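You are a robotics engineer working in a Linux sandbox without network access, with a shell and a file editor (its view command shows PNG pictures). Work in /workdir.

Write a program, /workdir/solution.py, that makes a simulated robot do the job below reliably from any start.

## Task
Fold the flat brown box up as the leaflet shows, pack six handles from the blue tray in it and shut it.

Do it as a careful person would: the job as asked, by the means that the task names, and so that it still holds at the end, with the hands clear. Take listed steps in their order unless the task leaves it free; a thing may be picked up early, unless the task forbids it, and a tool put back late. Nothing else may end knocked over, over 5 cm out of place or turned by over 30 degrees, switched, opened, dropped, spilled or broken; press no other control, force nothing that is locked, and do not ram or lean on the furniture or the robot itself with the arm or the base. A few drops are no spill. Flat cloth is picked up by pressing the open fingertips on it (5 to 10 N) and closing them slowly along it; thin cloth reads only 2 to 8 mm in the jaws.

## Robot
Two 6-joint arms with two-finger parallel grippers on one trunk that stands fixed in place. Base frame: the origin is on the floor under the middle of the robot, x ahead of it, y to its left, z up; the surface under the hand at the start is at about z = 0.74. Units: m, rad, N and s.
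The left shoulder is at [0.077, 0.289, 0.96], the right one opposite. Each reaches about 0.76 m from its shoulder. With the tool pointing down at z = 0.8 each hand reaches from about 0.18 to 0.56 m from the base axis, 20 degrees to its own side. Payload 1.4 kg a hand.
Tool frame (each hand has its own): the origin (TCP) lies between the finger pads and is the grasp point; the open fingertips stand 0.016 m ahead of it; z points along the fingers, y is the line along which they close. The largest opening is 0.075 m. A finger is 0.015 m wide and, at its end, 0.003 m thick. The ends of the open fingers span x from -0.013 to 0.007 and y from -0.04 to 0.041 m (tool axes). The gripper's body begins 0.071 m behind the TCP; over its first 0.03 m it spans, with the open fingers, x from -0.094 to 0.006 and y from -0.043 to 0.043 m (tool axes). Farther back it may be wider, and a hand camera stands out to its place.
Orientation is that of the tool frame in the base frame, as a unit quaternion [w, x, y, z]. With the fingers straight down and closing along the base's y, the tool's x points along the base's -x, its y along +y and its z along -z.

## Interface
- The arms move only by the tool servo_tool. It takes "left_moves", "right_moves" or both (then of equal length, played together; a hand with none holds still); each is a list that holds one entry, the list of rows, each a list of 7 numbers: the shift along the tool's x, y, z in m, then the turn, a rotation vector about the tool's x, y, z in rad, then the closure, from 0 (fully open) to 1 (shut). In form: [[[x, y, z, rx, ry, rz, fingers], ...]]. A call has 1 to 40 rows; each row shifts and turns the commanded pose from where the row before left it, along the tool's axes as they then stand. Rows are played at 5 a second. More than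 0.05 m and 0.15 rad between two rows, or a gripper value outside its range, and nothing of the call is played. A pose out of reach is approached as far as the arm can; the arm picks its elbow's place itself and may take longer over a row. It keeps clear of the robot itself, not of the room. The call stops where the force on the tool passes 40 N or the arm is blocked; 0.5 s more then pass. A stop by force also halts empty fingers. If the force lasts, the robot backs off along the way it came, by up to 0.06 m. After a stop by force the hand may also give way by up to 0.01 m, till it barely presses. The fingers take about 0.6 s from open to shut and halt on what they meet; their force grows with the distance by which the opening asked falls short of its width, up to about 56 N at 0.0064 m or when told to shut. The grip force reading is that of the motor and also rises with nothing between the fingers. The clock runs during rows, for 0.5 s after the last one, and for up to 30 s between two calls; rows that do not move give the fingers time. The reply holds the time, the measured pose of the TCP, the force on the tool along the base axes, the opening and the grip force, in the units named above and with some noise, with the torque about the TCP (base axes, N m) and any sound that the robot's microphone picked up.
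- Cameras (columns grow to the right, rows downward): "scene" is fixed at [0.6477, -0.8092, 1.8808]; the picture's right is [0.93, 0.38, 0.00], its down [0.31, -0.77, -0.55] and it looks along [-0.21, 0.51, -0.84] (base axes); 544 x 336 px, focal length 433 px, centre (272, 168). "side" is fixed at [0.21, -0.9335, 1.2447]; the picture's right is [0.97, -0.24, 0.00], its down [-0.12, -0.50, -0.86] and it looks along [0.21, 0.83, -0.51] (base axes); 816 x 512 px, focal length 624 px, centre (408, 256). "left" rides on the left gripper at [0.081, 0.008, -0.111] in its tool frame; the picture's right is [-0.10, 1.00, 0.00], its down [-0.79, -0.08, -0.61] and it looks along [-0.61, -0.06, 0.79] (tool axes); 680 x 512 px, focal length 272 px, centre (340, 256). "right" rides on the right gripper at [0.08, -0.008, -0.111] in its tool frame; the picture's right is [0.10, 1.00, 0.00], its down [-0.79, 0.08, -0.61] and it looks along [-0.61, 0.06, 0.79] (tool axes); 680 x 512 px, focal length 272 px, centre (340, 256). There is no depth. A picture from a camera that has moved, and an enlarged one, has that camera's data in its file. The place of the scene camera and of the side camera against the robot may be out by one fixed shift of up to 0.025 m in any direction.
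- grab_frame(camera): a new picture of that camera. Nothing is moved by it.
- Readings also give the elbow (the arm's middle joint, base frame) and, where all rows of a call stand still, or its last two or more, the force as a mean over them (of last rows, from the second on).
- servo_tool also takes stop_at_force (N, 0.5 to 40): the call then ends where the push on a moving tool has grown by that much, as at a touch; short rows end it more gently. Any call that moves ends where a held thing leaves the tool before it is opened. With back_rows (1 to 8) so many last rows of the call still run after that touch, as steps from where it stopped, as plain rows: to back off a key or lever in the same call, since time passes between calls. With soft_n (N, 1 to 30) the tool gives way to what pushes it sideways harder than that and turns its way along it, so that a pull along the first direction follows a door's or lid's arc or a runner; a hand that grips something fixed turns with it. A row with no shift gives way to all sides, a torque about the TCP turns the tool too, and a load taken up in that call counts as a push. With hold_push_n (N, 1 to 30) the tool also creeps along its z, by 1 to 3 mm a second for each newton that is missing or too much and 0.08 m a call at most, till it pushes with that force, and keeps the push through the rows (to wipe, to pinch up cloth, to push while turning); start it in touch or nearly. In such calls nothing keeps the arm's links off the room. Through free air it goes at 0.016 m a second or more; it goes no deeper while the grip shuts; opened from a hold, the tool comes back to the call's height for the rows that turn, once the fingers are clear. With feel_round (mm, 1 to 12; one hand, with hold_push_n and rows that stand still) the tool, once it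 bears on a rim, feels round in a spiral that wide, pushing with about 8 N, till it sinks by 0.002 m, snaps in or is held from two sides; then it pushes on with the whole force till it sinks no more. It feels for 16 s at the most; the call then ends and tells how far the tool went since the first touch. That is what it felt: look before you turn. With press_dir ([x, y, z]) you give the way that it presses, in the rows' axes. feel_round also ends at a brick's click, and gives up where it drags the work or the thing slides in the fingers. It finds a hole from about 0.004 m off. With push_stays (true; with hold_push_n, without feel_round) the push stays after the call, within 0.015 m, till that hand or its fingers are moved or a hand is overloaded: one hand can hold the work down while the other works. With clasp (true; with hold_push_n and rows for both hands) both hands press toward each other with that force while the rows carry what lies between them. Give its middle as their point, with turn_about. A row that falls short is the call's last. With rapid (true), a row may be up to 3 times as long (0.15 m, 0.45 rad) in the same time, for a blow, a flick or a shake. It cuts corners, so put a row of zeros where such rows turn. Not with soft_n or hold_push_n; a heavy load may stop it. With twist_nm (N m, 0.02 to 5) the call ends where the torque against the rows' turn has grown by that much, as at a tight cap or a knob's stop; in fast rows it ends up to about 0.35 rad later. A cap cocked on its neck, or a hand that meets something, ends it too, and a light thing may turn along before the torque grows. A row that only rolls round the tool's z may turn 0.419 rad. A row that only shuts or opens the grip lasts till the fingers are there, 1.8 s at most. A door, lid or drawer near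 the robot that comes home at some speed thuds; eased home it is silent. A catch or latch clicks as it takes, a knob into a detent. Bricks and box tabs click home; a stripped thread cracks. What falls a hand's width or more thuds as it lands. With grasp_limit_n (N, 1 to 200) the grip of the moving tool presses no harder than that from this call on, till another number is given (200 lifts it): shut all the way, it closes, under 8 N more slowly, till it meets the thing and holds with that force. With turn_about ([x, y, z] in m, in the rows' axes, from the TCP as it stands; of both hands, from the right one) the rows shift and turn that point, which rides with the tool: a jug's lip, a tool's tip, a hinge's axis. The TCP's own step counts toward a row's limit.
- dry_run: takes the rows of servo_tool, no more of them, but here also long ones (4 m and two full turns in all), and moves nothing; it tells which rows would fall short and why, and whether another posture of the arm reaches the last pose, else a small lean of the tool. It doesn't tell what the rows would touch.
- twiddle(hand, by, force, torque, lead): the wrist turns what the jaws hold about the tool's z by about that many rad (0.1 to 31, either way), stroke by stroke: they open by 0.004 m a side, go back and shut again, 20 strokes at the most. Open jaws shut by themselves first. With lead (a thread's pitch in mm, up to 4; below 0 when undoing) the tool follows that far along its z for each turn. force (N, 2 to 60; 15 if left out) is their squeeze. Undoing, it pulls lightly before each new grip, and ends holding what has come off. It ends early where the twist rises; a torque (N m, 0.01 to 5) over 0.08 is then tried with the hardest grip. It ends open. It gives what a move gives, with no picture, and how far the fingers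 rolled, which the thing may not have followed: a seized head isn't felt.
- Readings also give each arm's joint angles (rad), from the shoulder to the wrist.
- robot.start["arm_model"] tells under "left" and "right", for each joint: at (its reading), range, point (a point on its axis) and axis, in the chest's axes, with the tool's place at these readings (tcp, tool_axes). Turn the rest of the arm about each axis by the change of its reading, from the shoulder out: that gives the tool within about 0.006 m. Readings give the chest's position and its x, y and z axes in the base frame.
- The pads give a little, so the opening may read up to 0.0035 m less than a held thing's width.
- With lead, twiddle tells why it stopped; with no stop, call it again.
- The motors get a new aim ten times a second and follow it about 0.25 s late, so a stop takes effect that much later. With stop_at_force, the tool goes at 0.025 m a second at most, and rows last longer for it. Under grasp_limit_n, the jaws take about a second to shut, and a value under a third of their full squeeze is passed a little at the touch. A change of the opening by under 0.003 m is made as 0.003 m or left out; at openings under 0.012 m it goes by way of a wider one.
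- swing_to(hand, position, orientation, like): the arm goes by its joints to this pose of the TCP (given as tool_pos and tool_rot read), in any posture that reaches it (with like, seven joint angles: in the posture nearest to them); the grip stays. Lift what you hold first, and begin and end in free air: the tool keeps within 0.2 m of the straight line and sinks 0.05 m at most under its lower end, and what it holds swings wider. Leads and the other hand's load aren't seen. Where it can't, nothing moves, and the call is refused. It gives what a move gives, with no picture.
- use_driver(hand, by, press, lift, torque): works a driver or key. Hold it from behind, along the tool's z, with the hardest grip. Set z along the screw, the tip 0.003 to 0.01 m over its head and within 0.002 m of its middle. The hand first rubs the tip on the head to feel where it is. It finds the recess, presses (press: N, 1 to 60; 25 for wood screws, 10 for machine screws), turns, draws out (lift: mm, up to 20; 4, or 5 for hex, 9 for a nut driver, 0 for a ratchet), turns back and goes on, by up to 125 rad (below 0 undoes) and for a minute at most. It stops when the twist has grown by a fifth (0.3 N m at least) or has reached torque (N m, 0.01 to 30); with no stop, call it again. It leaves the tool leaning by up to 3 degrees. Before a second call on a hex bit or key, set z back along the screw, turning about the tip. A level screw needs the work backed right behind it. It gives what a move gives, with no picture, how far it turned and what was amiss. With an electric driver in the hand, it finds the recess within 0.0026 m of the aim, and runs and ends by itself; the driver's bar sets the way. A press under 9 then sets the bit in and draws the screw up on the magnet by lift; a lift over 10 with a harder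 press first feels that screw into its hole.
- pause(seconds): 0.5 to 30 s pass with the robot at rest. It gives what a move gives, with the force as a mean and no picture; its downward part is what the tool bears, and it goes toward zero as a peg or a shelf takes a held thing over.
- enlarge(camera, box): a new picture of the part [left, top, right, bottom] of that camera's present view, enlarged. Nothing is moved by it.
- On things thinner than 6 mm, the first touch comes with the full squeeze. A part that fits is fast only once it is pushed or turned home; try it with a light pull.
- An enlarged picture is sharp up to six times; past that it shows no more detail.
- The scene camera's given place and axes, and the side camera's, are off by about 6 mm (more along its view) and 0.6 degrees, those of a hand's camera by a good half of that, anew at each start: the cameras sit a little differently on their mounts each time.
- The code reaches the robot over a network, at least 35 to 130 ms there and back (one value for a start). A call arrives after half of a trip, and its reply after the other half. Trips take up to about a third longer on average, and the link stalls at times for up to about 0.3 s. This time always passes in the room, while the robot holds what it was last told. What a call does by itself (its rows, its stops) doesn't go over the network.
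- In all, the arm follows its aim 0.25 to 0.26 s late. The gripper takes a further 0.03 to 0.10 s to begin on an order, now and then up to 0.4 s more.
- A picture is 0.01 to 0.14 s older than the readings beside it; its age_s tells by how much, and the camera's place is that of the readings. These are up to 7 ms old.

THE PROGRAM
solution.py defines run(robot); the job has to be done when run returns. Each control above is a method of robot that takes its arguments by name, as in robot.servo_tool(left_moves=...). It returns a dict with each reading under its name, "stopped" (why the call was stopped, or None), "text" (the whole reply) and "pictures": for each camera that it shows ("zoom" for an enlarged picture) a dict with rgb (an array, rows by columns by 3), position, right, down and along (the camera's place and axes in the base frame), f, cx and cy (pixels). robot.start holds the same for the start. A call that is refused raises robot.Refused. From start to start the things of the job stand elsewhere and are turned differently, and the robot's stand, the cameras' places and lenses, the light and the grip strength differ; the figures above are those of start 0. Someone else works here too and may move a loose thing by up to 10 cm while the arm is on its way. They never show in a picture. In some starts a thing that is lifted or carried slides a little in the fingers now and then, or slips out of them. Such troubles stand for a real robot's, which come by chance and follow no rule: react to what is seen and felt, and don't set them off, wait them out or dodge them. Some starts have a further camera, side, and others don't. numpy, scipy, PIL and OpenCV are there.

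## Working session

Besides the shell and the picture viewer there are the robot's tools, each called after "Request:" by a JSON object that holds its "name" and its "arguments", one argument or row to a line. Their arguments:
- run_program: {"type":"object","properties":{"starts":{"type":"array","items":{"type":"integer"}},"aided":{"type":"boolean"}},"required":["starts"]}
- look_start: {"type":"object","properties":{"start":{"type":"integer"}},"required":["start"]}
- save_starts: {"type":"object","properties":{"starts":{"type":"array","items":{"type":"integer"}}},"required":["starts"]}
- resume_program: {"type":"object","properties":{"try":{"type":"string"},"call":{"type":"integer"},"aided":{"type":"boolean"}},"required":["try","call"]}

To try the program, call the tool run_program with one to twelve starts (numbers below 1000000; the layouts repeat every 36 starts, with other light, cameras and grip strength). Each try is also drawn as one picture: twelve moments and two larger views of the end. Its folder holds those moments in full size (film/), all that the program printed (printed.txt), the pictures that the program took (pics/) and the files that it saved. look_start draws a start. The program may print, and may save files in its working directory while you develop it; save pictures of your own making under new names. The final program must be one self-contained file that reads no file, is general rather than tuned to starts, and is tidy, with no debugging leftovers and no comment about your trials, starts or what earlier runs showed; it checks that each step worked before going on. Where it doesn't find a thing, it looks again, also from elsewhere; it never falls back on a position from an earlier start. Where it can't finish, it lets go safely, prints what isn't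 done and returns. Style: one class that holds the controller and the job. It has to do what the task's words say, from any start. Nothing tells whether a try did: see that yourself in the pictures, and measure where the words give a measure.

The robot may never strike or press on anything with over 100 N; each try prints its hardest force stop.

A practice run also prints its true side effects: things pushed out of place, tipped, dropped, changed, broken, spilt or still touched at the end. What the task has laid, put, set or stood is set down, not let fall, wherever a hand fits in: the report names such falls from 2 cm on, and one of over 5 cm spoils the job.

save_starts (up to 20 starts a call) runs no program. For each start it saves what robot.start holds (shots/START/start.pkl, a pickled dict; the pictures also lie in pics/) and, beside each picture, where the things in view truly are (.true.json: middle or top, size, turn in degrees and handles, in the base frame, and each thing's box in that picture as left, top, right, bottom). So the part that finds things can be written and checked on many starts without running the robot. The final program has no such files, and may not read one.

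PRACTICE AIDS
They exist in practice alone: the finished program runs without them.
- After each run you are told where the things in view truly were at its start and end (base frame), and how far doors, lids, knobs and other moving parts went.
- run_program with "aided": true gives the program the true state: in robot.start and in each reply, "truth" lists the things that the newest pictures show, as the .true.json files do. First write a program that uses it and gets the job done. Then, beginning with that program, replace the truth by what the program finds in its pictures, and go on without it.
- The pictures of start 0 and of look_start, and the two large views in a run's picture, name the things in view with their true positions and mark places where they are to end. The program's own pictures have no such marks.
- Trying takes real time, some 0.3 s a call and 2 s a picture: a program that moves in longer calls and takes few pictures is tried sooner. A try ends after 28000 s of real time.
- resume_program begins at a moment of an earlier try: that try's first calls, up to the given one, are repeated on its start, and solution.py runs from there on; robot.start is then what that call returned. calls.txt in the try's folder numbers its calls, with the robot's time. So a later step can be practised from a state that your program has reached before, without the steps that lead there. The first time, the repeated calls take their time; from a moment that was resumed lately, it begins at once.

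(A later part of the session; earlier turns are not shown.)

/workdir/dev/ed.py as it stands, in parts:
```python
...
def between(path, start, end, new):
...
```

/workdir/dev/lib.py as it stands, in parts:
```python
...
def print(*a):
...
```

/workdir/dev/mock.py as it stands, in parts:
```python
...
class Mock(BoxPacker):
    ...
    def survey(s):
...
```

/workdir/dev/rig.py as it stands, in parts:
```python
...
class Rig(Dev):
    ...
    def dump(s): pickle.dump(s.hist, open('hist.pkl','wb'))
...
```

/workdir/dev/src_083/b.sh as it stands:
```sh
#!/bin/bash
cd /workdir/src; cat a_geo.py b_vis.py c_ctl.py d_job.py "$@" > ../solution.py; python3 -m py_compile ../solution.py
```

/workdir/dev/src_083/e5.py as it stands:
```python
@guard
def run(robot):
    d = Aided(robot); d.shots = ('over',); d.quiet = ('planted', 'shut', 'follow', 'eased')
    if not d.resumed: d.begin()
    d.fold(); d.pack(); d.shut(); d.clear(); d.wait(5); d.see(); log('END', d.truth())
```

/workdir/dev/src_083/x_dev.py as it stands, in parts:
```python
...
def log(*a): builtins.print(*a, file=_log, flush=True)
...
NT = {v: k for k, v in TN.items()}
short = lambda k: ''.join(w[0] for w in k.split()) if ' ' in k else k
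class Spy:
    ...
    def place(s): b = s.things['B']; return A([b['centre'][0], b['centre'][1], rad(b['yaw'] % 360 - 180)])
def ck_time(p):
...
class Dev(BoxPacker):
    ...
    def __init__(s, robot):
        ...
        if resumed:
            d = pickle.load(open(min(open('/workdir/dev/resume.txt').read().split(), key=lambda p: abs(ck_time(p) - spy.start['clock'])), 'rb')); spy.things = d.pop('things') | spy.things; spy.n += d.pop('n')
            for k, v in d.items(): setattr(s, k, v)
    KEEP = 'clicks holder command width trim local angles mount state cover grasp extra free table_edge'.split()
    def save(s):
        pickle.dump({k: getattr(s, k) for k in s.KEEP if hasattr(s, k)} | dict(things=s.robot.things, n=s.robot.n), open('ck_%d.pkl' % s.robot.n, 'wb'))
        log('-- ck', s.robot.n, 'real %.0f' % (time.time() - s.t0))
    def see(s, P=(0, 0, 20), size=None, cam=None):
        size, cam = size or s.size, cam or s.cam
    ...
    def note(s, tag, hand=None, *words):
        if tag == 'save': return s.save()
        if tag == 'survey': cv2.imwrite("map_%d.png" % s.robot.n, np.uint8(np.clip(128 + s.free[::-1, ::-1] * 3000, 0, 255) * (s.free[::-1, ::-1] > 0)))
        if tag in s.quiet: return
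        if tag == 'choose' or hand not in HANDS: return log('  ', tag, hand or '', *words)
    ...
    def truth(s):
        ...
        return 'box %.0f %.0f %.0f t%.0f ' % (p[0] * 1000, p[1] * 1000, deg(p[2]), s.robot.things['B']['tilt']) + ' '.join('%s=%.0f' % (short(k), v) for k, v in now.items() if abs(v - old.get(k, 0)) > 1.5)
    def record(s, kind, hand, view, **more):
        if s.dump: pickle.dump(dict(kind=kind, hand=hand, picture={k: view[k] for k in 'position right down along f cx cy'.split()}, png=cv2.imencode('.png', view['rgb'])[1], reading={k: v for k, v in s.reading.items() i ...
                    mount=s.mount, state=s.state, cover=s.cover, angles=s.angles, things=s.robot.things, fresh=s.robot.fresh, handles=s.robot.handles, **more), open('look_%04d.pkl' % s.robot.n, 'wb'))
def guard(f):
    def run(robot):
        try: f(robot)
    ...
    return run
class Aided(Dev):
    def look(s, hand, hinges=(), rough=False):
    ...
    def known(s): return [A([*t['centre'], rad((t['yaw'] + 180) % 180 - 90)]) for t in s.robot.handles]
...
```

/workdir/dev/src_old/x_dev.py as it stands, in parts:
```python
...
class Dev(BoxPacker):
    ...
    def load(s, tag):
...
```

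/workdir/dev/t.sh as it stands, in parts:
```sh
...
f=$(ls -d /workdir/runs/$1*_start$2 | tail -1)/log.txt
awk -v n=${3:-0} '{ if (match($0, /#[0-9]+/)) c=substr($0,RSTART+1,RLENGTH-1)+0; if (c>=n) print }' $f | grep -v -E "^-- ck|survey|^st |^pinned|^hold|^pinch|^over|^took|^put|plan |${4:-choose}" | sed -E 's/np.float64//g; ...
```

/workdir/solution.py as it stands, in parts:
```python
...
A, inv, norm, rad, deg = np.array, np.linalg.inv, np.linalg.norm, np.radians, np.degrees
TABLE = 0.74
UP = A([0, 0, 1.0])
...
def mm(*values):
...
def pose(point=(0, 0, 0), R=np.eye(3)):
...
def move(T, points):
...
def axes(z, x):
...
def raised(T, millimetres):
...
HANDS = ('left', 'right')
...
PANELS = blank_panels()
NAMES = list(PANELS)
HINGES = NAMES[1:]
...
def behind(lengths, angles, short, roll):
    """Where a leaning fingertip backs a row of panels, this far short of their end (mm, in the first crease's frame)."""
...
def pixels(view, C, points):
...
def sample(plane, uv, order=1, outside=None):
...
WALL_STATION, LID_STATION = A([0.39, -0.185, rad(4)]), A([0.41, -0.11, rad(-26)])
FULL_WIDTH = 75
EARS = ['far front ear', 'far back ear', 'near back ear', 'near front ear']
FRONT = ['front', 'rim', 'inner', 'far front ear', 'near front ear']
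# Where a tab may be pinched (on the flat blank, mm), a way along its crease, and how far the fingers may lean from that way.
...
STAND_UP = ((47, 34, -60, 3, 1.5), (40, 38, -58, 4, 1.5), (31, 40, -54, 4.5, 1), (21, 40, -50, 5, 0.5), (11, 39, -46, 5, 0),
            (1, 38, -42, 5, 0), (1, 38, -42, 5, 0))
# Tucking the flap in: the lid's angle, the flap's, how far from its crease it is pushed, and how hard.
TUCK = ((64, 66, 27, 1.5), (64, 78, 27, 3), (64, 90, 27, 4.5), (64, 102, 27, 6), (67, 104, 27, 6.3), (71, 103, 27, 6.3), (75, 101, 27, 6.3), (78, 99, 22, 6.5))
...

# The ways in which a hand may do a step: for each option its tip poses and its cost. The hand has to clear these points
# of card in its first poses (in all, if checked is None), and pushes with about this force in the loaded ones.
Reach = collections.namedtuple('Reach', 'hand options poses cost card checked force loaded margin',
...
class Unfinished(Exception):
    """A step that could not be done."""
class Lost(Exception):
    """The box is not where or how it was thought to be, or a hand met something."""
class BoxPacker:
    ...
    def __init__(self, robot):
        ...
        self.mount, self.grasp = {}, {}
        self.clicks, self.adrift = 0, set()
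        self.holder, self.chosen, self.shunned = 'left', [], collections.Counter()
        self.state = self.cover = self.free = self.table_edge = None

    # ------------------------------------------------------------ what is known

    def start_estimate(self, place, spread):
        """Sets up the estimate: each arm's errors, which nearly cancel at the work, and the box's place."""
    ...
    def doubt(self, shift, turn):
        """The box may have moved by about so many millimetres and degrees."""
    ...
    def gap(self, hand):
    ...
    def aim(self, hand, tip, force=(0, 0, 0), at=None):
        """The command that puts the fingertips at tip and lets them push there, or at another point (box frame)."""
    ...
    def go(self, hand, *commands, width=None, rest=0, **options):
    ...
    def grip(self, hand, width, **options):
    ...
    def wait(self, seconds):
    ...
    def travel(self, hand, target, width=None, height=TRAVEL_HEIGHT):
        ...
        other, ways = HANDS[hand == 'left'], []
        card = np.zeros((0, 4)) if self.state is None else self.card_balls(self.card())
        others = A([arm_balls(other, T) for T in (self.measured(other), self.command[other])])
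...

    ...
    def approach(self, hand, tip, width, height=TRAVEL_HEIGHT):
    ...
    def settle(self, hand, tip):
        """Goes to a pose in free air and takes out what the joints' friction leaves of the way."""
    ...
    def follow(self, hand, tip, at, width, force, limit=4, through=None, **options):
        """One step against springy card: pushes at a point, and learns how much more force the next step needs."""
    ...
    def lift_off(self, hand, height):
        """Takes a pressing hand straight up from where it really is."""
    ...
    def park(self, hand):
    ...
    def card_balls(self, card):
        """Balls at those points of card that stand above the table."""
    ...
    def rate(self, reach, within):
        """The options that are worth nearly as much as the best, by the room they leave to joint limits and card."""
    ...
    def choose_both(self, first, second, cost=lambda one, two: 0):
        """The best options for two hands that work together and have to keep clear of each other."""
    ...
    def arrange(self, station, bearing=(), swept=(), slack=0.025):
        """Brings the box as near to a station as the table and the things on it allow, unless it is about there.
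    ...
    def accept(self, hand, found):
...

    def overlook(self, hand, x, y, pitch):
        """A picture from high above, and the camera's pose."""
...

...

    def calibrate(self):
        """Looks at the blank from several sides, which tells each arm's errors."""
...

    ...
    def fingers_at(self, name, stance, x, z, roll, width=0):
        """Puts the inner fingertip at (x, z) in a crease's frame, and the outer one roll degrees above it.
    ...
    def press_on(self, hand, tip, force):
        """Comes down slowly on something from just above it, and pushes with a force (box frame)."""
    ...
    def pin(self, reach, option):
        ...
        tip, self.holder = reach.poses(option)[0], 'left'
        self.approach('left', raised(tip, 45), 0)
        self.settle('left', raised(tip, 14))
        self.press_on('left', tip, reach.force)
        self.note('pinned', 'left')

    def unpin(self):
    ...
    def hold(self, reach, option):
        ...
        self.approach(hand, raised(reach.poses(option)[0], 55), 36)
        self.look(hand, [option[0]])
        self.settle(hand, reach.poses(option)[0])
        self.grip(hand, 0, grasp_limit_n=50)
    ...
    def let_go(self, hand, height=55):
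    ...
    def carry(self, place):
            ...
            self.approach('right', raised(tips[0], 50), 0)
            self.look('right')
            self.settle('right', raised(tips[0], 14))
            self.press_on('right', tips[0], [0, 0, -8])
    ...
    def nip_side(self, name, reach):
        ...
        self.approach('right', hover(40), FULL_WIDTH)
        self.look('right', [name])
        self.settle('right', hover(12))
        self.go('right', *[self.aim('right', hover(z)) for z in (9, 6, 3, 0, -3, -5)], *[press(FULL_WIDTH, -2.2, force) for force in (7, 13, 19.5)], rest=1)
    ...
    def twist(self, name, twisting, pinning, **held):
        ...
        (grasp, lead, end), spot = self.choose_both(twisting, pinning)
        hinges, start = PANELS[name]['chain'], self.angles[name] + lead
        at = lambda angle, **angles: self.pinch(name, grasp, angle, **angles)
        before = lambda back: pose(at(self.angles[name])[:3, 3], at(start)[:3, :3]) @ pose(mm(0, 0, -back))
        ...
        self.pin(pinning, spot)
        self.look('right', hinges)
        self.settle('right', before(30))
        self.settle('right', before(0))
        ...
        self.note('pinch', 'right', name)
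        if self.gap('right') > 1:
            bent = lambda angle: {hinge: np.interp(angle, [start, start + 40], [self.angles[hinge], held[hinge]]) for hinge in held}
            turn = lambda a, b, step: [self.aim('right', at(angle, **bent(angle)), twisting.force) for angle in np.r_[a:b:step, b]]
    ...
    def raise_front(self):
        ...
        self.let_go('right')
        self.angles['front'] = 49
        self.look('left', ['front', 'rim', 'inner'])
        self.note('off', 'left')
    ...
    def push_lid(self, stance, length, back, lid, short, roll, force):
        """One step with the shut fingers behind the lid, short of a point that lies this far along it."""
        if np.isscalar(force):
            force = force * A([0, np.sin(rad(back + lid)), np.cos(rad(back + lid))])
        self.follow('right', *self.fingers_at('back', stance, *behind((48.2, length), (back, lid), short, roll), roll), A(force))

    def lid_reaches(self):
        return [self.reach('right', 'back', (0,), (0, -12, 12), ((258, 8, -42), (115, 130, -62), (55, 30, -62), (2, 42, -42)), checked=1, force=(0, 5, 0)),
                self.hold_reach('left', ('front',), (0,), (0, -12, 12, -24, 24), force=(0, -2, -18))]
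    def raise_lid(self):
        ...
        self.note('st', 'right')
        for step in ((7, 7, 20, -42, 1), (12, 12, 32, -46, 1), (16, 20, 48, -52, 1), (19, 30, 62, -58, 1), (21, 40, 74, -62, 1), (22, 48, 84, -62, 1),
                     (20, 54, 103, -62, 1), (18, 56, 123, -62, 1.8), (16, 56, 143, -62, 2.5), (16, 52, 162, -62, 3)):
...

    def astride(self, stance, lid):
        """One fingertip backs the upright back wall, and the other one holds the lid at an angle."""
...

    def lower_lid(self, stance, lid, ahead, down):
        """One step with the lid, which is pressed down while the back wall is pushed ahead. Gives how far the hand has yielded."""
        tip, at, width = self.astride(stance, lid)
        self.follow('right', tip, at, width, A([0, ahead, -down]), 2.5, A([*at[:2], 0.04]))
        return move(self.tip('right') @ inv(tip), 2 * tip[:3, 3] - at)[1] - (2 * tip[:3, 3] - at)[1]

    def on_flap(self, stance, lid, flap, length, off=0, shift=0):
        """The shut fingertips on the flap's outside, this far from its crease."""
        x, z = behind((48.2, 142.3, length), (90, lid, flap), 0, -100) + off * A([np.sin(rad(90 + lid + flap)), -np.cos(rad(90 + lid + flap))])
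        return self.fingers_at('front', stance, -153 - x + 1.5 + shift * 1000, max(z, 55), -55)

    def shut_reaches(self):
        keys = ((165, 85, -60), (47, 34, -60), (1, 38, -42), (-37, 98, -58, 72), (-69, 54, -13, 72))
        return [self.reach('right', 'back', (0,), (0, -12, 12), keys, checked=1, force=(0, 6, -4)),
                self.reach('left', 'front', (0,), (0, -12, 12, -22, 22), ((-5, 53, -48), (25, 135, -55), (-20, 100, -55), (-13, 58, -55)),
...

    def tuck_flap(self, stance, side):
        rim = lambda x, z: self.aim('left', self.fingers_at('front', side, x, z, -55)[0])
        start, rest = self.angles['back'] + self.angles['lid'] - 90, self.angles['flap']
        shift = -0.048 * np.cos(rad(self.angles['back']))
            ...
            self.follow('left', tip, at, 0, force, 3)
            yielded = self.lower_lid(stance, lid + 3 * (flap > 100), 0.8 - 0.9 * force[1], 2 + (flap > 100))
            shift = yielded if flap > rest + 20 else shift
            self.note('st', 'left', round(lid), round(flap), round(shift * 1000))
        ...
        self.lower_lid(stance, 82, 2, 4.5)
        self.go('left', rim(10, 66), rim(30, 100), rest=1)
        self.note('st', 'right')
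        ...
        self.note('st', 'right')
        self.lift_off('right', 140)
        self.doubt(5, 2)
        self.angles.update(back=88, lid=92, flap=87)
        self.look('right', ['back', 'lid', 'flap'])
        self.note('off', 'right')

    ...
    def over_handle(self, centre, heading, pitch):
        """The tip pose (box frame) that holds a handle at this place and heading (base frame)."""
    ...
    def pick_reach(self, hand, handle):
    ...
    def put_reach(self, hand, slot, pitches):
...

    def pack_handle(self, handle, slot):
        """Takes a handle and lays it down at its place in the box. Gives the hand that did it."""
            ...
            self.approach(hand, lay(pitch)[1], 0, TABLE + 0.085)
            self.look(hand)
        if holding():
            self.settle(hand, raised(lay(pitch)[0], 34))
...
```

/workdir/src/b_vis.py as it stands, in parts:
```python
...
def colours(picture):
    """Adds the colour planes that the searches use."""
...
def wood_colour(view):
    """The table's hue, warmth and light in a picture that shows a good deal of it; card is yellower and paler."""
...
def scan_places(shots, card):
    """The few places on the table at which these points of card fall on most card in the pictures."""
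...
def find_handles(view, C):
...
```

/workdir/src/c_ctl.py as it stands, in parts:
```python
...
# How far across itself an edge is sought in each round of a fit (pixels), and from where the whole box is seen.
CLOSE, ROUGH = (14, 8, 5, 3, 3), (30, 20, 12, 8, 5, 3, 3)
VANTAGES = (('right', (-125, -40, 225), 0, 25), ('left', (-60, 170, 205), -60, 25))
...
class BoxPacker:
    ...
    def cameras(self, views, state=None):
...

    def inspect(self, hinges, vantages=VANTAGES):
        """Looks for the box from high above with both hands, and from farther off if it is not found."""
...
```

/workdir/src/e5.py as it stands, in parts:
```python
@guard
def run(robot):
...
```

View /tmp/m.png

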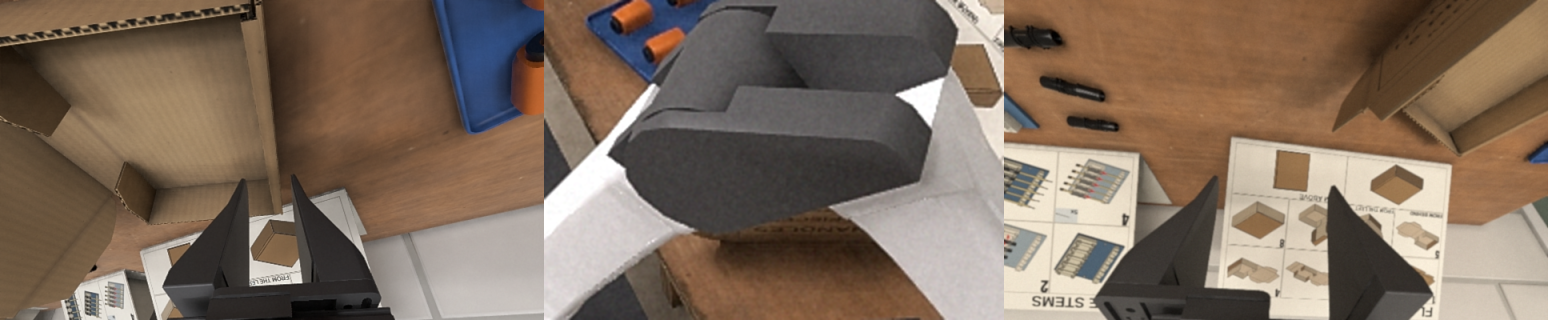

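```bash
cd /workdir; awk '{ if (match($0, /#[0-9]+/)) c=substr($0,RSTART+1,RLENGTH-1)+0; if (c>=612 && c<=683 || c>=783) print }' runs/083_start3/log.txt | grep -v -E "NOTE.*held|-- ck" | sed 's/np.float64//g' | cut -c1-120
```

```text
pinned  l #617 [-1 75 47] F 1 -1 13  
st      r #626 [0 -75 47] F -0 -7 8  
st      r #630 [-2 -81 36|-1 -33 78] F -0 -4 1 gap 63.2 g 0 
st      r #632 91 50 [-7 -90 36|-5 -42 78] F -1 -2 1 gap 63.2 g 0 
   jump [ 8. 13.  3.]
st      r #635 91 53 [-7 -92 40|-5 -40 76] F -0 -2 0 gap 63.2 g 0 
st      r #638 92 57 [-7 -79 38|-5 -28 74] F -1 -2 1 gap 63.2 g 0 
st      r #641 92 55 [-6 -78 39|-5 -26 75] F -2 -1 1 gap 63.2 g 0 
st      l #646 [2 81 130] F 2 4 -0  
st      l #648 57 58 1 [-3 58 122] F 0 1 0  
st      l #650 57 71 1 [-8 52 118] F -1 1 -0  
st      l #652 57 84 5 [-9 48 112] F -1 1 0  
st      l #654 57 97 7 [-10 44 109] F 0 1 0  
st      l #656 57 106 6 [-12 43 107] F -2 1 0  
st      l #658 57 109 6 [-12 43 106] F -2 1 -1  
st      l #660 60 108 6 [-11 44 102] F -0 2 0  
st      l #662 64 107 7 [-11 48 94] F -1 3 1  
st      l #664 67 106 9 [-10 52 87] F -0 4 0  
st      l #666 71 104 9 [-10 56 80] F -1 4 -1  
st      l #668 74 103 10 [-9 58 70] F -1 4 -0  
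st      l #670 79 102 12 [-8 61 65] F -1 4 -0  
st      l #672 80 101 13 [-8 64 63] F -0 3 -1  
st      r #676 [4 -69 48|4 -13 71] F -0 -1 8 gap 60.4 g 1 
st      r #677 [4 -65 47|4 -11 66] F -1 -0 8 gap 57.6 g 1 
st      r #678 [4 -64 46|4 -9 62] F -1 -0 10 gap 57.6 g 1 
st      r #679 [4 -65 47|4 -9 63] F 0 -2 11 gap 57.6 g 1 
st      r #680 [5 -68 55|5 -13 71] F 4 1 0 gap 57.6 g 0 
   jump [ 9. 22.  2.]
off     r #683 [1 -94 193|3 -38 208] F 1 -0 -0 gap 57.6 g 0 box 423 -120 -15 t0 rim=86 inner=93 back=66 lid=46 flap=-3 f
   choose right (((0, -284), 1, 66), 0, 100) room -1.04 free 3 apart -73 share 1.00
   choose left ((25, 15), (-15, 20), 180) room 0.18 free 2 apart -73 share 1.00
   tight  left -33
   NOTE 686 left hand out of reach, approached as far as the arm can: row 15 (row 15: the arm would meet the other arm; 
   lost  out of reach
   tight  right 2
   choose right (((0, -284), -1, 66), 0, 100) room -0.55 free 15 apart -35 share 1.00
   choose left ((-25, 15), (-28, 14), 90) room 0.88 free -4 apart -35 share 1.00
pinned  l #787 [-0 74 46] F 2 0 13  
st      r #796 [-2 -70 51] F -2 -5 7  
st      r #800 [-1 -79 38|-1 -31 80] F -0 -0 1 gap 63.6 g 1 
st      r #802 83 64 [-0 -82 38|-0 -35 80] F 1 -1 1 gap 63.2 g 0 
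st      r #805 87 69 [-0 -81 37|-0 -29 73] F -1 -1 1 gap 63.2 g 0 
st      l #807 [-1 83 108] F 2 0 -0  
st      l #809 66 57 -2 [1 74 96] F 1 0 0  
st      l #811 66 70 -2 [0 70 91] F -0 1 -0  
st      l #813 66 83 1 [-0 64 86] F -2 2 0  
st      l #815 66 96 3 [-3 60 85] F -1 3 1  
st      l #817 66 106 3 [-1 60 83] F 0 4 1  
st      l #819 66 106 2 [-1 60 83] F -1 3 0  
st      l #821 69 105 2 [-1 61 78] F -1 3 1  
st      l #823 72 104 3 [-1 62 69] F -1 2 1  
st      l #825 76 103 3 [-2 63 61] F -1 3 0  
st      l #827 79 102 4 [-2 65 56] F -1 3 1  
st      l #829 80 101 4 [-1 66 56] F -1 3 0  
st      r #833 [1 -81 38|1 -24 59] F -1 -1 3 gap 60.8 g 0 
st      r #834 [1 -79 39|1 -23 56] F -0 -1 3 gap 58.0 g 0 
st      r #835 [1 -78 37|0 -22 51] F -1 -1 2 gap 58.0 g 0 
st      r #836 [1 -78 37|1 -22 50] F -1 -2 3 gap 57.6 g 0 
st      r #837 [-1 -83 43|-1 -27 55] F 2 0 -0 gap 58.0 g 0 
off     r #840 [-2 -85 179|-2 -29 191] F 4 2 0 gap 58.0 g 0 box 422 -69 -12 t0 back=87 lid=92 flap=87 fbe=90 nbe=90
END box 422 -69 -12 t0 
```

```bash
cd /workdir; cat > /tmp/p6.py <<'E'
import sys; sys.path.insert(0,'/workdir/dev'); from ed import *
# ---- constants
between('c', '# Tucking the flap in:', '\n# The ways in which', '''# Lowering the lid: its angle, and the push ahead and down.
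LOWERING = ((30, 2.5, 0.5), (41, 1.3, 1.5), (51, 0.8, 2.2), (59, 0.6, 2.6), (66, 0.5, 2.8), (66, 0.3, 3))
SLOTS = [(u, v) for u in (37, -37) for v in (-40, 36, -2)]
''')
sub('c', "CLOSE, ROUGH = (14, 8, 5, 3, 3), (30, 20, 12, 8, 5, 3, 3)", "CLOSE, ROUGH = (14, 8, 5, 3, 3), (44, 30, 20, 12, 8, 5, 3, 3)")
between('c', '    def calibrate(self):', None, '''    def calibrate(self, hand, *views):
        """Looks at the blank from several sides, which tells an arm's errors."""
        self.park(HANDS[hand == 'left'])
        for point, z, x in views:
            self.approach(hand, pose(mm(*point), axes(z, x)), FULL_WIDTH)
            self.look(hand, reaches=ROUGH)
        self.calibrated.add(hand)
''')
sub('c', "self.clicks, self.adrift = 0, set()", "self.clicks, self.adrift, self.calibrated, self.loose = 0, set(), set(), []")
sub('c', "        self.state = self.cover = self.free = self.table_edge = None\n", "        self.free = self.table_edge = None\n        self.start_estimate(A([0.43, -0.18, 0]), [0.05, 0.07, 0.25])\n")
sub('c', "card = np.zeros((0, 4)) if self.state is None else self.card_balls(self.card())", "card = self.card_balls(self.card())")
# ---- looks before a touch only refine; looks after a step search its hinges
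sub('d', "        self.look(hand, [option[0]])\n", "        self.look(hand)\n")
sub('d', "        self.look('right', [name])\n        self.settle('right', hover(12))", "        self.look('right')\n        self.settle('right', hover(12))")
sub('d', "        self.look('right', [name])\n        angle = self.angles[name]", "        self.look('right')\n        angle = self.angles[name]")
sub('d', "        self.approach('left', raised(tip, 45), 0)\n", "        self.approach('left', raised(tip, 45), 0)\n        self.look('left')\n")
sub('d', "        hinges, start = PANELS[name]['chain'], self.angles[name] + lead\n", "        start = self.angles[name] + lead\n")
sub('d', "        self.look('right', hinges)\n        self.settle('right', before(30))", "        self.look('right')\n        self.settle('right', before(30))")
sub('d', "        self.look('right', hinges)\n        self.note('off', 'right', name)", """        most = self.angles[name]
        self.look('right', [name])
        self.angles[name] = min(self.angles[name], most if pinched else np.inf)
        self.note('off', 'right', name)""")
sub('d', "        if self.gap('right') > 1:\n", "        pinched = self.gap('right') > 1\n        if pinched:\n")
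sub('d', "        self.angles['front'] = 49\n        self.look('left', ['front', 'rim', 'inner'])", "        self.angles['front'] = 42\n        self.look('left', ['front'])")
# ---- the lid
sub('d', "((258, 8, -42), (115, 130, -62), (55, 30, -62), (2, 42, -42)), checked=1, force=(0, 5, 0))", "((258, 8, -42), (190, 65, -52), (75, 110, -62), (-60, 140, -55)), checked=1, force=(0, 2, 0))")
between('d', "        for step in ((7, 7, 20, -42, 1)", "    def astride(", '''        for step in ((7, 7, 20, -42, 1), (12, 12, 32, -46, 1), (16, 20, 48, -52, 1), (19, 30, 62, -58, 1), (21, 40, 74, -62, 1), (22, 46, 84, -62, 1.2)):
            self.push_lid(stance, 181.7, *step)
        self.note('st', 'right')
        for k, back in enumerate((33, 45, 57, 69, 80, 84)):
            self.push_lid(stance, 101 + 2.5 * k, back, 44, 0, -61 + k, 1.5)
            self.note('st', 'right')
        self.wait(3)
        self.go('right', *[self.aim('right', at(*behind((48.2, 112), angles, 0, -100), -58)[0]) for angles in ((68, 36), (52, 27), (36, 17), (25, 5))],
                self.aim('right', at(205, 100, -50)[0]), rest=1)
        self.let_go('left')
        self.angles.update(back=42, lid=20)
        self.inspect(LID)
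        self.note('off', 'left')

    def open_lid(self):
        """Pushes a lid that leans over the box back again, while the left hand holds the box by its rim."""
        back, lid = self.angles['back'], self.angles['lid']
        keys = [(*behind((48.2, 142.3, 12), (back * share, lid * share, self.angles['flap']), 0, -100), 0) for share in (1, 0.85, 0.7, 0.55, 0.4, 0.25)]
        keys = [(keys[0][0] - 25, keys[0][1] + 45, 0), (keys[0][0] - 25, keys[0][1], 0)] + keys
        stance, side = self.choose_both(self.reach('right', 'back', (0,), (0, -12, 12, -24, 24, -36, 36), keys, checked=1), self.shut_reaches()[1])
        self.approach('left', raised(self.on_rim(side, 10, 53), 45), 0)
        self.look('left')
        self.pin_rim(side)
        self.approach('right', self.fingers_at('back', stance, *keys[0])[0], 0)
        self.settle('right', self.fingers_at('back', stance, *keys[1])[0])
        for key in keys[2:]:
            self.follow('right', *self.fingers_at('back', stance, *key), A([0, -1, -0.5]), 2)
        self.wait(3)
        self.go('right', *[self.aim('right', self.fingers_at('back', stance, x - 10, z, roll)[0]) for x, z, roll in keys[:3:-1]])
        self.lift_off('right', 50)
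        self.unpin()
        self.angles.update(back=back * 0.6, lid=lid * 0.6)
        self.inspect(LID)
        self.note('off', 'left')

''')
between('d', "    def shut_reaches(self):", "    def tuck_flap(", '''    def on_rim(self, side, x, z, roll=-48):
        return self.fingers_at('front', side, x, z, roll)[0]

    def pin_rim(self, side):
        self.holder = 'left'
        self.settle('left', self.on_rim(side, -4, 62))
        self.press_on('left', self.on_rim(side, -4, 53), [0, 0, -14])
        self.note('pinned', 'left')

    def under_lid(self):
        """The fingertips' way down behind the leaning lid, to its lower end."""
        angles = self.angles['back'], self.angles['lid']
        return [(behind((48.2, 142.3), angles, 0, -100)[0] + 28, 115, -60),
                *[(*behind((48.2, length), angles, 0, -100) + [20, 0], -60) for length in (70, 35)], (60, 34, -60)]

    def shut_reaches(self):
        keys = (*self.under_lid(), (47, 34, -60), (1, 38, -42), (-37, 98, -58, 72), (-69, 54, -13, 72))
        return [self.reach('right', 'back', (0,), (0, -12, 12), keys, checked=1, force=(0, 6, -4), loaded=slice(4, None)),
                self.reach('left', 'front', (0,), (0, -12, 12, -22, 22), ((-5, 53, -48), (25, 135, -55), (-20, 100, -55), (-13, 58, -55)),
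                           card=self.card(NAMES), force=(0, -6, -3))]

    def shut_lid(self):
        """The right hand folds the lid down, while the left one holds the box and then tucks the flap in."""
        self.repeat('the lid is not open', 3, lambda: self.lid_angle() < 85, LID, self.open_lid)
        self.crease_flap()
        self.arrange(LID_STATION)
        stance, side = self.choose_both(*self.shut_reaches())
        self.park('right')
        self.approach('left', raised(self.on_rim(side, -4, 53), 45), 0)
        self.look('left')
        self.pin_rim(side)
        way = [self.fingers_at('back', stance, *key)[0] for key in self.under_lid()]
        self.approach('right', way[0], 0)
        self.go('right', *[self.aim('right', tip) for tip in way[1:]], rest=1)
        for x, z, roll, inward, up in STAND_UP:
            self.follow('right', *self.fingers_at('back', stance, x, z, roll), A([0, inward, up]))
        self.note('st', 'right')
        for steps in (LOWERING, LOWERING[-3:], LOWERING[-3:]):
            self.extra['right'] = np.zeros(3)
            for step in steps:
                self.lower_lid(stance, *step)
            self.note('st', 'right')
            self.lift_off('left', 12)
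            self.go('left', *[self.aim('left', self.on_rim(side, *key)) for key in ((35, 66), (45, 120, -55))], rest=1)
            self.doubt(4, 1.5)
            self.angles.update(back=88, lid=65)
            self.look('left', ['lid'])
            lag = self.yielded(stance, 66)
            self.note('st', 'right', round(self.angles['back']), round(self.angles['lid']), round(lag * 1000))
            if self.lid_angle() > 149 and lag > -0.008:
                self.note('save')
                return self.tuck_flap(stance, side)
            self.go('left', self.aim('left', self.on_rim(side, 35, 66)))
            self.pin_rim(side)
        raise Lost('the lid does not come down')

''')
between('d', "    def lower_lid(self", "    def on_flap(", '''    def lower_lid(self, stance, lid, ahead, down):
        """One step with the lid, which is pressed down while the back wall is pushed ahead."""
        tip, at, width = self.astride(stance, lid)
        self.follow('right', tip, at, width, A([0, ahead, -down]), 2.5, A([*at[:2], 0.04]))

    def yielded(self, stance, lid):
        """How far the fingertip behind the back wall is ahead of its place."""
        tip, at, _ = self.astride(stance, lid)
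        return move(self.tip('right') @ inv(tip), 2 * tip[:3, 3] - at)[1] - (2 * tip[:3, 3] - at)[1]

    def lid_angle(self):
        return self.angles['back'] + self.angles['lid']

''')
sub('d', "        rim = lambda x, z: self.aim('left', self.fingers_at('front', side, x, z, -55)[0])\n        start, rest = self.angles['back'] + self.angles['lid'] - 90, self.angles['flap']", "        start, rest = self.lid_angle() - 90, self.angles['flap']")
sub('d', """            yielded = self.lower_lid(stance, lid + 3 * (flap > 100), 0.8 - 0.9 * force[1], 2 + (flap > 100))
            shift = yielded if flap > rest + 20 else shift""", """            self.lower_lid(stance, lid + 3 * (flap > 100), 0.8 - 0.9 * force[1], 2 + (flap > 100))
            shift = self.yielded(stance, lid + 3 * (flap > 100)) if flap > rest + 20 else shift""")
sub('d', "self.go('left', rim(10, 66), rim(30, 100), rest=1)", "self.go('left', *[self.aim('left', self.on_rim(side, x, z, -55)) for x, z in ((10, 66), (30, 100))], rest=1)")
sub('d', "        self.look('right', ['back', 'lid', 'flap'])\n", "        self.inspect(LID)\n")
sub('d', "        self.lift_off('right', 140)\n        self.doubt(5, 2)\n", "        self.lift_off('right', 140)\n")
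sub('c', "FRONT = [", "LID = ['back', 'lid', 'flap']\nFRONT = [")
sub('d', """        if np.isscalar(force):
            force = force * A([0, np.sin(rad(back + lid)), np.cos(rad(back + lid))])
        self.follow('right', *self.fingers_at('back', stance, *behind((48.2, length), (back, lid), short, roll), roll), A(force))""",
"""        place = self.fingers_at('back', stance, *behind((48.2, length), (back, lid), short, roll), roll)
        self.follow('right', *place, force * A([0, np.sin(rad(back + lid)), np.cos(rad(back + lid))]))""")
# ---- the handles and the job
between('d', "    def pack_handle(self", None, '''    def in_box(self, handle):
        return (abs(move(inv(self.B), handle[:3])[:2]) < [0.088, 0.078]).all()

    def plan_handle(self, handle, slot):
        """The hand that suits a handle and its place best, how it takes the handle and its pitch when laying it down."""
        plans = []
        for hand in HANDS:
            reach = self.pick_reach(hand, handle)
            for pitch in (0, 12, 24, 35, 43):
                take = self.rate(reach._replace(options=[way for way in reach.options if way[2] == pitch]), 0)[0]
                put = self.rate(self.put_reach(hand, slot, [p for p in (pitch, pitch - 12, pitch + 12) if p == pitch or -1 < p < 37]), 0)[0]
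                plans.append((take.worth + put.worth, hand, take.option, put.option))
        self.note('plan', None, np.round(handle, 3), slot, max(plans))
        return max(plans)[1:]

    def set_down(self, hand, tip):
        self.settle(hand, raised(tip, 34))
        self.go(hand, *[self.aim(hand, raised(tip, z)) for z in (24, 15, 8, 4, 0, -3)], rest=1)
        self.note('put', hand)

    def pack_handle(self, handle, slot):
        """Takes a handle and lays it down at its place in the box, or back where it was if the box has moved."""
        hand, way, pitch = self.plan_handle(handle, slot)
        self.chosen = [(hand, way)]
        self.park(HANDS[hand == 'left'])
        grasp = lambda: self.over_handle(handle[:3], way[0] + rad(way[1]), way[2])
        self.approach(hand, raised(grasp(), 55) @ pose(mm(0, 0, -15)), 60)
        view = self.picture(hand)
        near = min(find_handles(view, *self.cameras([view])), key=lambda found: norm(found[:2] - handle[:2]), default=None)
        if near is None or norm(near[:2] - handle[:2]) > 0.025:
            return self.loose.clear()
        turn = (near[3] - handle[3] + np.pi / 2) % np.pi - np.pi / 2
        if abs(turn) > 0.6:
            return self.loose.insert(0, near)
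        handle, way = near, (way[0] + turn, *way[1:])
        self.grip(hand, 38 if self.in_box(handle) else 56)
        self.settle(hand, raised(grasp(), 26))
        self.settle(hand, grasp())
        self.grip(hand, 0, grasp_limit_n=25)
        self.note('took', hand)
        holding, lay = lambda: 21 < self.gap(hand) < 34, self.put_reach(hand, slot, [pitch]).poses
        try:
            if holding():
                self.lift_off(hand, 30)
                self.approach(hand, lay(pitch)[1], 0, TABLE + 0.085)
                self.look(hand)
        except Lost:
            if holding():
                self.approach(hand, raised(grasp(), 55), 0, TABLE + 0.085)
                self.set_down(hand, grasp())
            raise
        else:
            if holding():
                self.set_down(hand, lay(pitch)[0])
            else:
                self.loose.clear()
        finally:
            self.grip(hand, max(34, self.gap(hand) + 7), rest=1)
            self.lift_off(hand, 60)

    def count_handles(self):
        """Looks into the box: which places in it are empty, and which handles lie askew in it."""
        def misplaced(handle, slot):
            turn = (handle[3] - self.state[-1] + np.pi / 2) % np.pi - np.pi / 2
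            return max(*abs(move(inv(self.B), handle[:3])[:2] - mm(*slot)) / [0.015, 0.008], abs(turn) / 0.4)

        view = self.view_from('right', (30, 0, 150), 0, 0)
        self.doubt(2, 1)
        self.accept([view], self.interpret([view], [self.state[-3:]], (), CLOSE))
        inside = [handle for handle in find_handles(view, *self.cameras([view])) if self.in_box(handle)]
        self.note('inside', None, *[np.round([*move(inv(self.B), h[:3])[:2] * 1000, deg(h[3] - self.state[-1])]) for h in inside])
        leeway = 1.8 if len(inside) >= 6 else 1
        self.empty = [slot for slot in SLOTS if all(misplaced(handle, slot) > leeway for handle in inside)]
        self.askew = [handle for handle in inside if all(misplaced(handle, slot) > leeway for slot in SLOTS)]

    def search_handles(self):
        """The handles outside the box, those in the tray first, from the first view that shows any."""
        for hand, x, y, pitch in (('left', 0.42, 0.14, 15), ('left', 0.31, 0.14, 0), ('left', 0.44, 0.3, 20), ('right', 0.42, -0.25, 15),
                                  ('right', 0.3, -0.2, 0), ('left', 0.44, -0.02, 25)):
            self.park(HANDS[hand == 'left'])
            view, C = self.overlook(hand, x, y, pitch)
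            around = lambda handle: pixels(view, C, handle[:3] + mm(*itertools.product((-30, 0, 30), (-30, 0, 30), (-15,))))
            found = [handle for handle in find_handles(view, C) if not self.in_box(handle) and handle[0] < 0.75 and abs(handle[1]) < 0.6]
            if found:
                return sorted(found, key=lambda handle: handle[0] + (sample(view['blue'], around(handle), 0).sum() < 2))
        raise Unfinished('no further handle is found')

    def pack_next(self):
        self.count_handles()
        if self.empty:
            self.arrange(LID_STATION)
            self.loose = self.loose or ([] if self.askew else self.search_handles())
            self.pack_handle(self.askew[0] if self.askew else self.loose.pop(0), self.empty[0])

    # ------------------------------------------------------------ the job

    def repeat(self, failure, tries, done, hinges, step, *arguments):
        """Does a step until it shows as done; where the box is not as expected, lets go and looks for it first."""
        while not done():
            tries -= 1
            if tries < 0:
                raise Unfinished(failure)
            try:
                step(*arguments)
            except Lost as trouble:
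                self.note('lost', None, trouble)
                self.shunned.update(self.chosen)
                self.clear()
                self.inspect(hinges)
            self.note('save')
        self.shunned.clear()

    def clear(self):
        """Lets go of the box, with the hand that holds it last, and takes both hands away."""
        for leave in (lambda hand: self.tip(hand)[2, 3] < 0.11 and self.let_go(hand, 80), self.park):
            for hand in sorted(HANDS, key=lambda hand: hand == self.holder) * 2:
                try:
                    leave(hand)
                except Lost:
                    self.note('lost', None, 'while clearing')

    def begin(self):
        self.inspect(())
        for hand, views in CALIBRATION.items():
            self.repeat('the blank is not seen well enough', 3, lambda: hand in self.calibrated, (), self.calibrate, hand, *views)
        self.survey()

    def fold(self):
        up = lambda name, angle: lambda: self.angles[name] > angle
        for name in ('near side', 'far side'):
            self.repeat('the %s does not stay up' % name, 9, up(name, 77), [name], self.fold_side, name)
        for name in EARS:
            self.repeat('the %s does not stay in' % name, 5, up(name, 84), PANELS[name]['chain'], self.fold_ear, name)
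        self.repeat('the front wall is not raised', 4, up('front', 28), FRONT[:3], self.raise_front)
        self.repeat('the front wall is not locked', 5, lambda: self.angles['front'] > 80 and self.clicks, FRONT[:3], self.roll_front)
        self.repeat('the back wall is not raised', 4, up('back', 25), LID, self.raise_lid)
        for name in ('far wing', 'near wing'):
            self.repeat('the %s does not stay in' % name, 6, up(name, 85), PANELS[name]['chain'], self.fold_wing, name)
        self.crease_flap()

    def crease_flap(self):
        self.repeat('the flap is not creased', 4, lambda: self.angles['flap'] > 42, LID, self.fold_flap)

    def pack(self):
        self.repeat('not all six handles are in the box', 18, lambda: not self.empty, (), self.pack_next)

    def shut(self):
        self.repeat('the lid is not shut', 5, lambda: self.lid_angle() > 172, LID, self.shut_lid)

    def work(self):
        try:
            for stage in (self.begin, self.fold, self.pack, self.shut):
                stage()
            print('The box is folded, holds the six handles and is shut.')
        except (Unfinished, Lost, self.robot.Refused) as failure:
            print('The job is not done: %s.' % failure)
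        finally:
            self.clear()
''')
sub('c', "self.clicks, self.adrift, self.calibrated, self.loose = 0, set(), set(), []", "self.clicks, self.adrift, self.calibrated = 0, set(), set()\n        self.empty, self.askew, self.loose = SLOTS, [], []")
sub('c', "EARS = [", """CALIBRATION = {'right': (((0, 0, 130), -UP, [-1, 0, 0]), ((0, -30, 100), [0.3, 0, -1], [0, -1, 0]), ((0, -30, 100), [0, 0.3, -1], [-0.3, 1, 0])),
               'left': (((0, 110, 110), [0, -0.4, -1], [-1, 0, 0]), ((0, 130, 100), [0, -0.5, -1], [-0.3, 1, 0]))}
EARS = [""")
between('c', "    def inspect(self", "    def overlook(", '''    def inspect(self, hinges):
        """Looks for the box from high above, and from elsewhere if it is not found; both hands look once their errors are known."""
        for shift in ((0, 0, 0), (20, -90, 0), (50, 80, 0)):
            views = [self.view_from(hand, np.add(point, shift), *lean) for hand, point, *lean in VANTAGES
                     if hand == 'right' or hand in self.calibrated]
            self.doubt(6, 3)
            places = [self.state[-3:], *scan_places(list(zip(views, self.cameras(views))), self.card())]
            try:
                return self.accept(views, self.interpret(views, places, hinges, ROUGH))
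            except Lost:
                hinges = [name for name in HINGES if name in hinges or self.angles[name] > 5]
        raise Unfinished('the box is not found')

''')
# ---- dev
sub('x', "KEEP = 'clicks ", "KEEP = 'wood calibrated empty askew loose clicks ")
between('x', "    def record(s", "def guard(", '''    def seen(s, views, hinges, f):
        T = s.robot.angles() if 'B' in s.robot.things else None; a = f['angles']; moved = (f['state'][-3:] - s.state[-3:]) * [1000, 1000, 57.3]
        if s.dump: pickle.dump(dict(kind='seen', views=[dict({k: v[k] for k in 'position right down along f cx cy hand tool'.split()}, png=cv2.imencode('.png', v['rgb'])[1], gap=v['gap']) for v in views], hinges=hinges,
                    mount=s.mount, wood=s.wood, state=s.state, cover=s.cover, angles=s.angles, things=s.robot.things, fresh=s.robot.fresh, handles=s.robot.handles, result={k: f[k] for k in 'state angles share good'.split()}), open('see_%04d.pkl' % s.robot.n, 'wb'))
        e = (f['state'][-3:] - s.robot.place()) * [1000, 1000, 57.3] if T else np.zeros(3); old, s.err = getattr(s, 'err', e), e
        wrong = ['%s %.0f(%.0f)' % (short(k), a[k], T[k]) for k in HINGES if T and 'B ' + NT[k] in s.robot.fresh and abs(a[k] - T[k]) > 7 and k not in ('rim', 'inner')]
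        if wrong or f['share'] < 0.6 or f['good'] < 45 or norm(moved[:2]) > 12 or norm((e - old)[:2]) > 5 or abs(e[2]) > 2.5 or len(views) > 1:
            log('   seen #%d' % s.robot.n, views[-1]['hand'][0], 'sh %.2f good %.0f' % (f['share'], f['good']), 'moved %.0f %.0f %.0f' % tuple(moved), 'err %.0f %.0f %.1f' % tuple(e), *wrong, '|', *['%s %.0f' % (short(k), a[k]) for k in hinges])
    def picture(s, hand): return dict(super().picture(hand), gap=s.gap(hand) / 1000)
''')
sub('x', "        if tag == 'save': return s.save()\n", "        if tag == 'save': return s.save()\n        if tag == 'seen': return s.seen(*words)\n")
between('x', "class Aided(Dev):", None, '')
sub('x', "            for k, v in d.items(): setattr(s, k, v)\n", """            for k, v in d.items(): setattr(s, k, v)
            if 'wood' not in d:
                import glob; s.calibrated = set(HANDS)
                for p in sorted(glob.glob(os.path.dirname(path) + '/look_*.pkl'))[:5]:
                    e = pickle.load(open(p, 'rb')); s.wood.setdefault(e['hand'], wood_colour(colours(dict(rgb=cv2.imdecode(e['png'], 1)))))
""")
sub('x', "d = pickle.load(open(min(open('/workdir/dev/resume.txt').read().split(), key=lambda p: abs(ck_time(p) - spy.start['clock'])), 'rb'))", "path = min(open('/workdir/dev/resume.txt').read().split(), key=lambda p: abs(ck_time(p) - spy.start['clock'])); d = pickle.load(open(path, 'rb'))")
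open('/workdir/src/e5.py','w').write('''@guard
def run(robot):
    d = Dev(robot); d.quiet = ('planted', 'shut', 'follow', 'eased')
    try:
        if not d.resumed: d.begin(); d.save()
        d.fold(); d.pack(); d.shut()
    finally:
        d.clear(); d.wait(3); d.see(); log('END', d.truth())
''')
E
python3 /tmp/p6.py; bash src/b.sh x_dev.py e5.py; tail -5 dev/mock.py; python3 -m pyflakes solution.py 2>/dev/null | head
```

```text
    def pack_handle(s,h,slot): s.done.append(np.r_[move(s.B,mm(*slot,17)),0]); s.robot.low=26; r=super().pack_handle(h,slot); s.robot.low=2.2; return r
V=len(sys.argv)>2
for i in eval(sys.argv[1]):
    r=Fake(i); d=Mock(r); d.l=L[i]; d.step='cal'; d.done=[]; d.H=[np.r_[h[:3],rad(h[3]%180-90)] for h in L[i]['H']]; print(i,np.round(L[i]['place']*[1000,1000,57.3]))
    t=time.time(); d.start_estimate(L[i]['place'],[.002,.002,.01]); d.park('left'); d.calibrate(); d.survey(); exec(os.environ.get('DO','d.fold(); d.pack(); r.low=2; d.shut(); d.clear()')); print('   calls',r.n,'rows',r.rows,'%.0f s'%(time.time()-t),flush=True)
```

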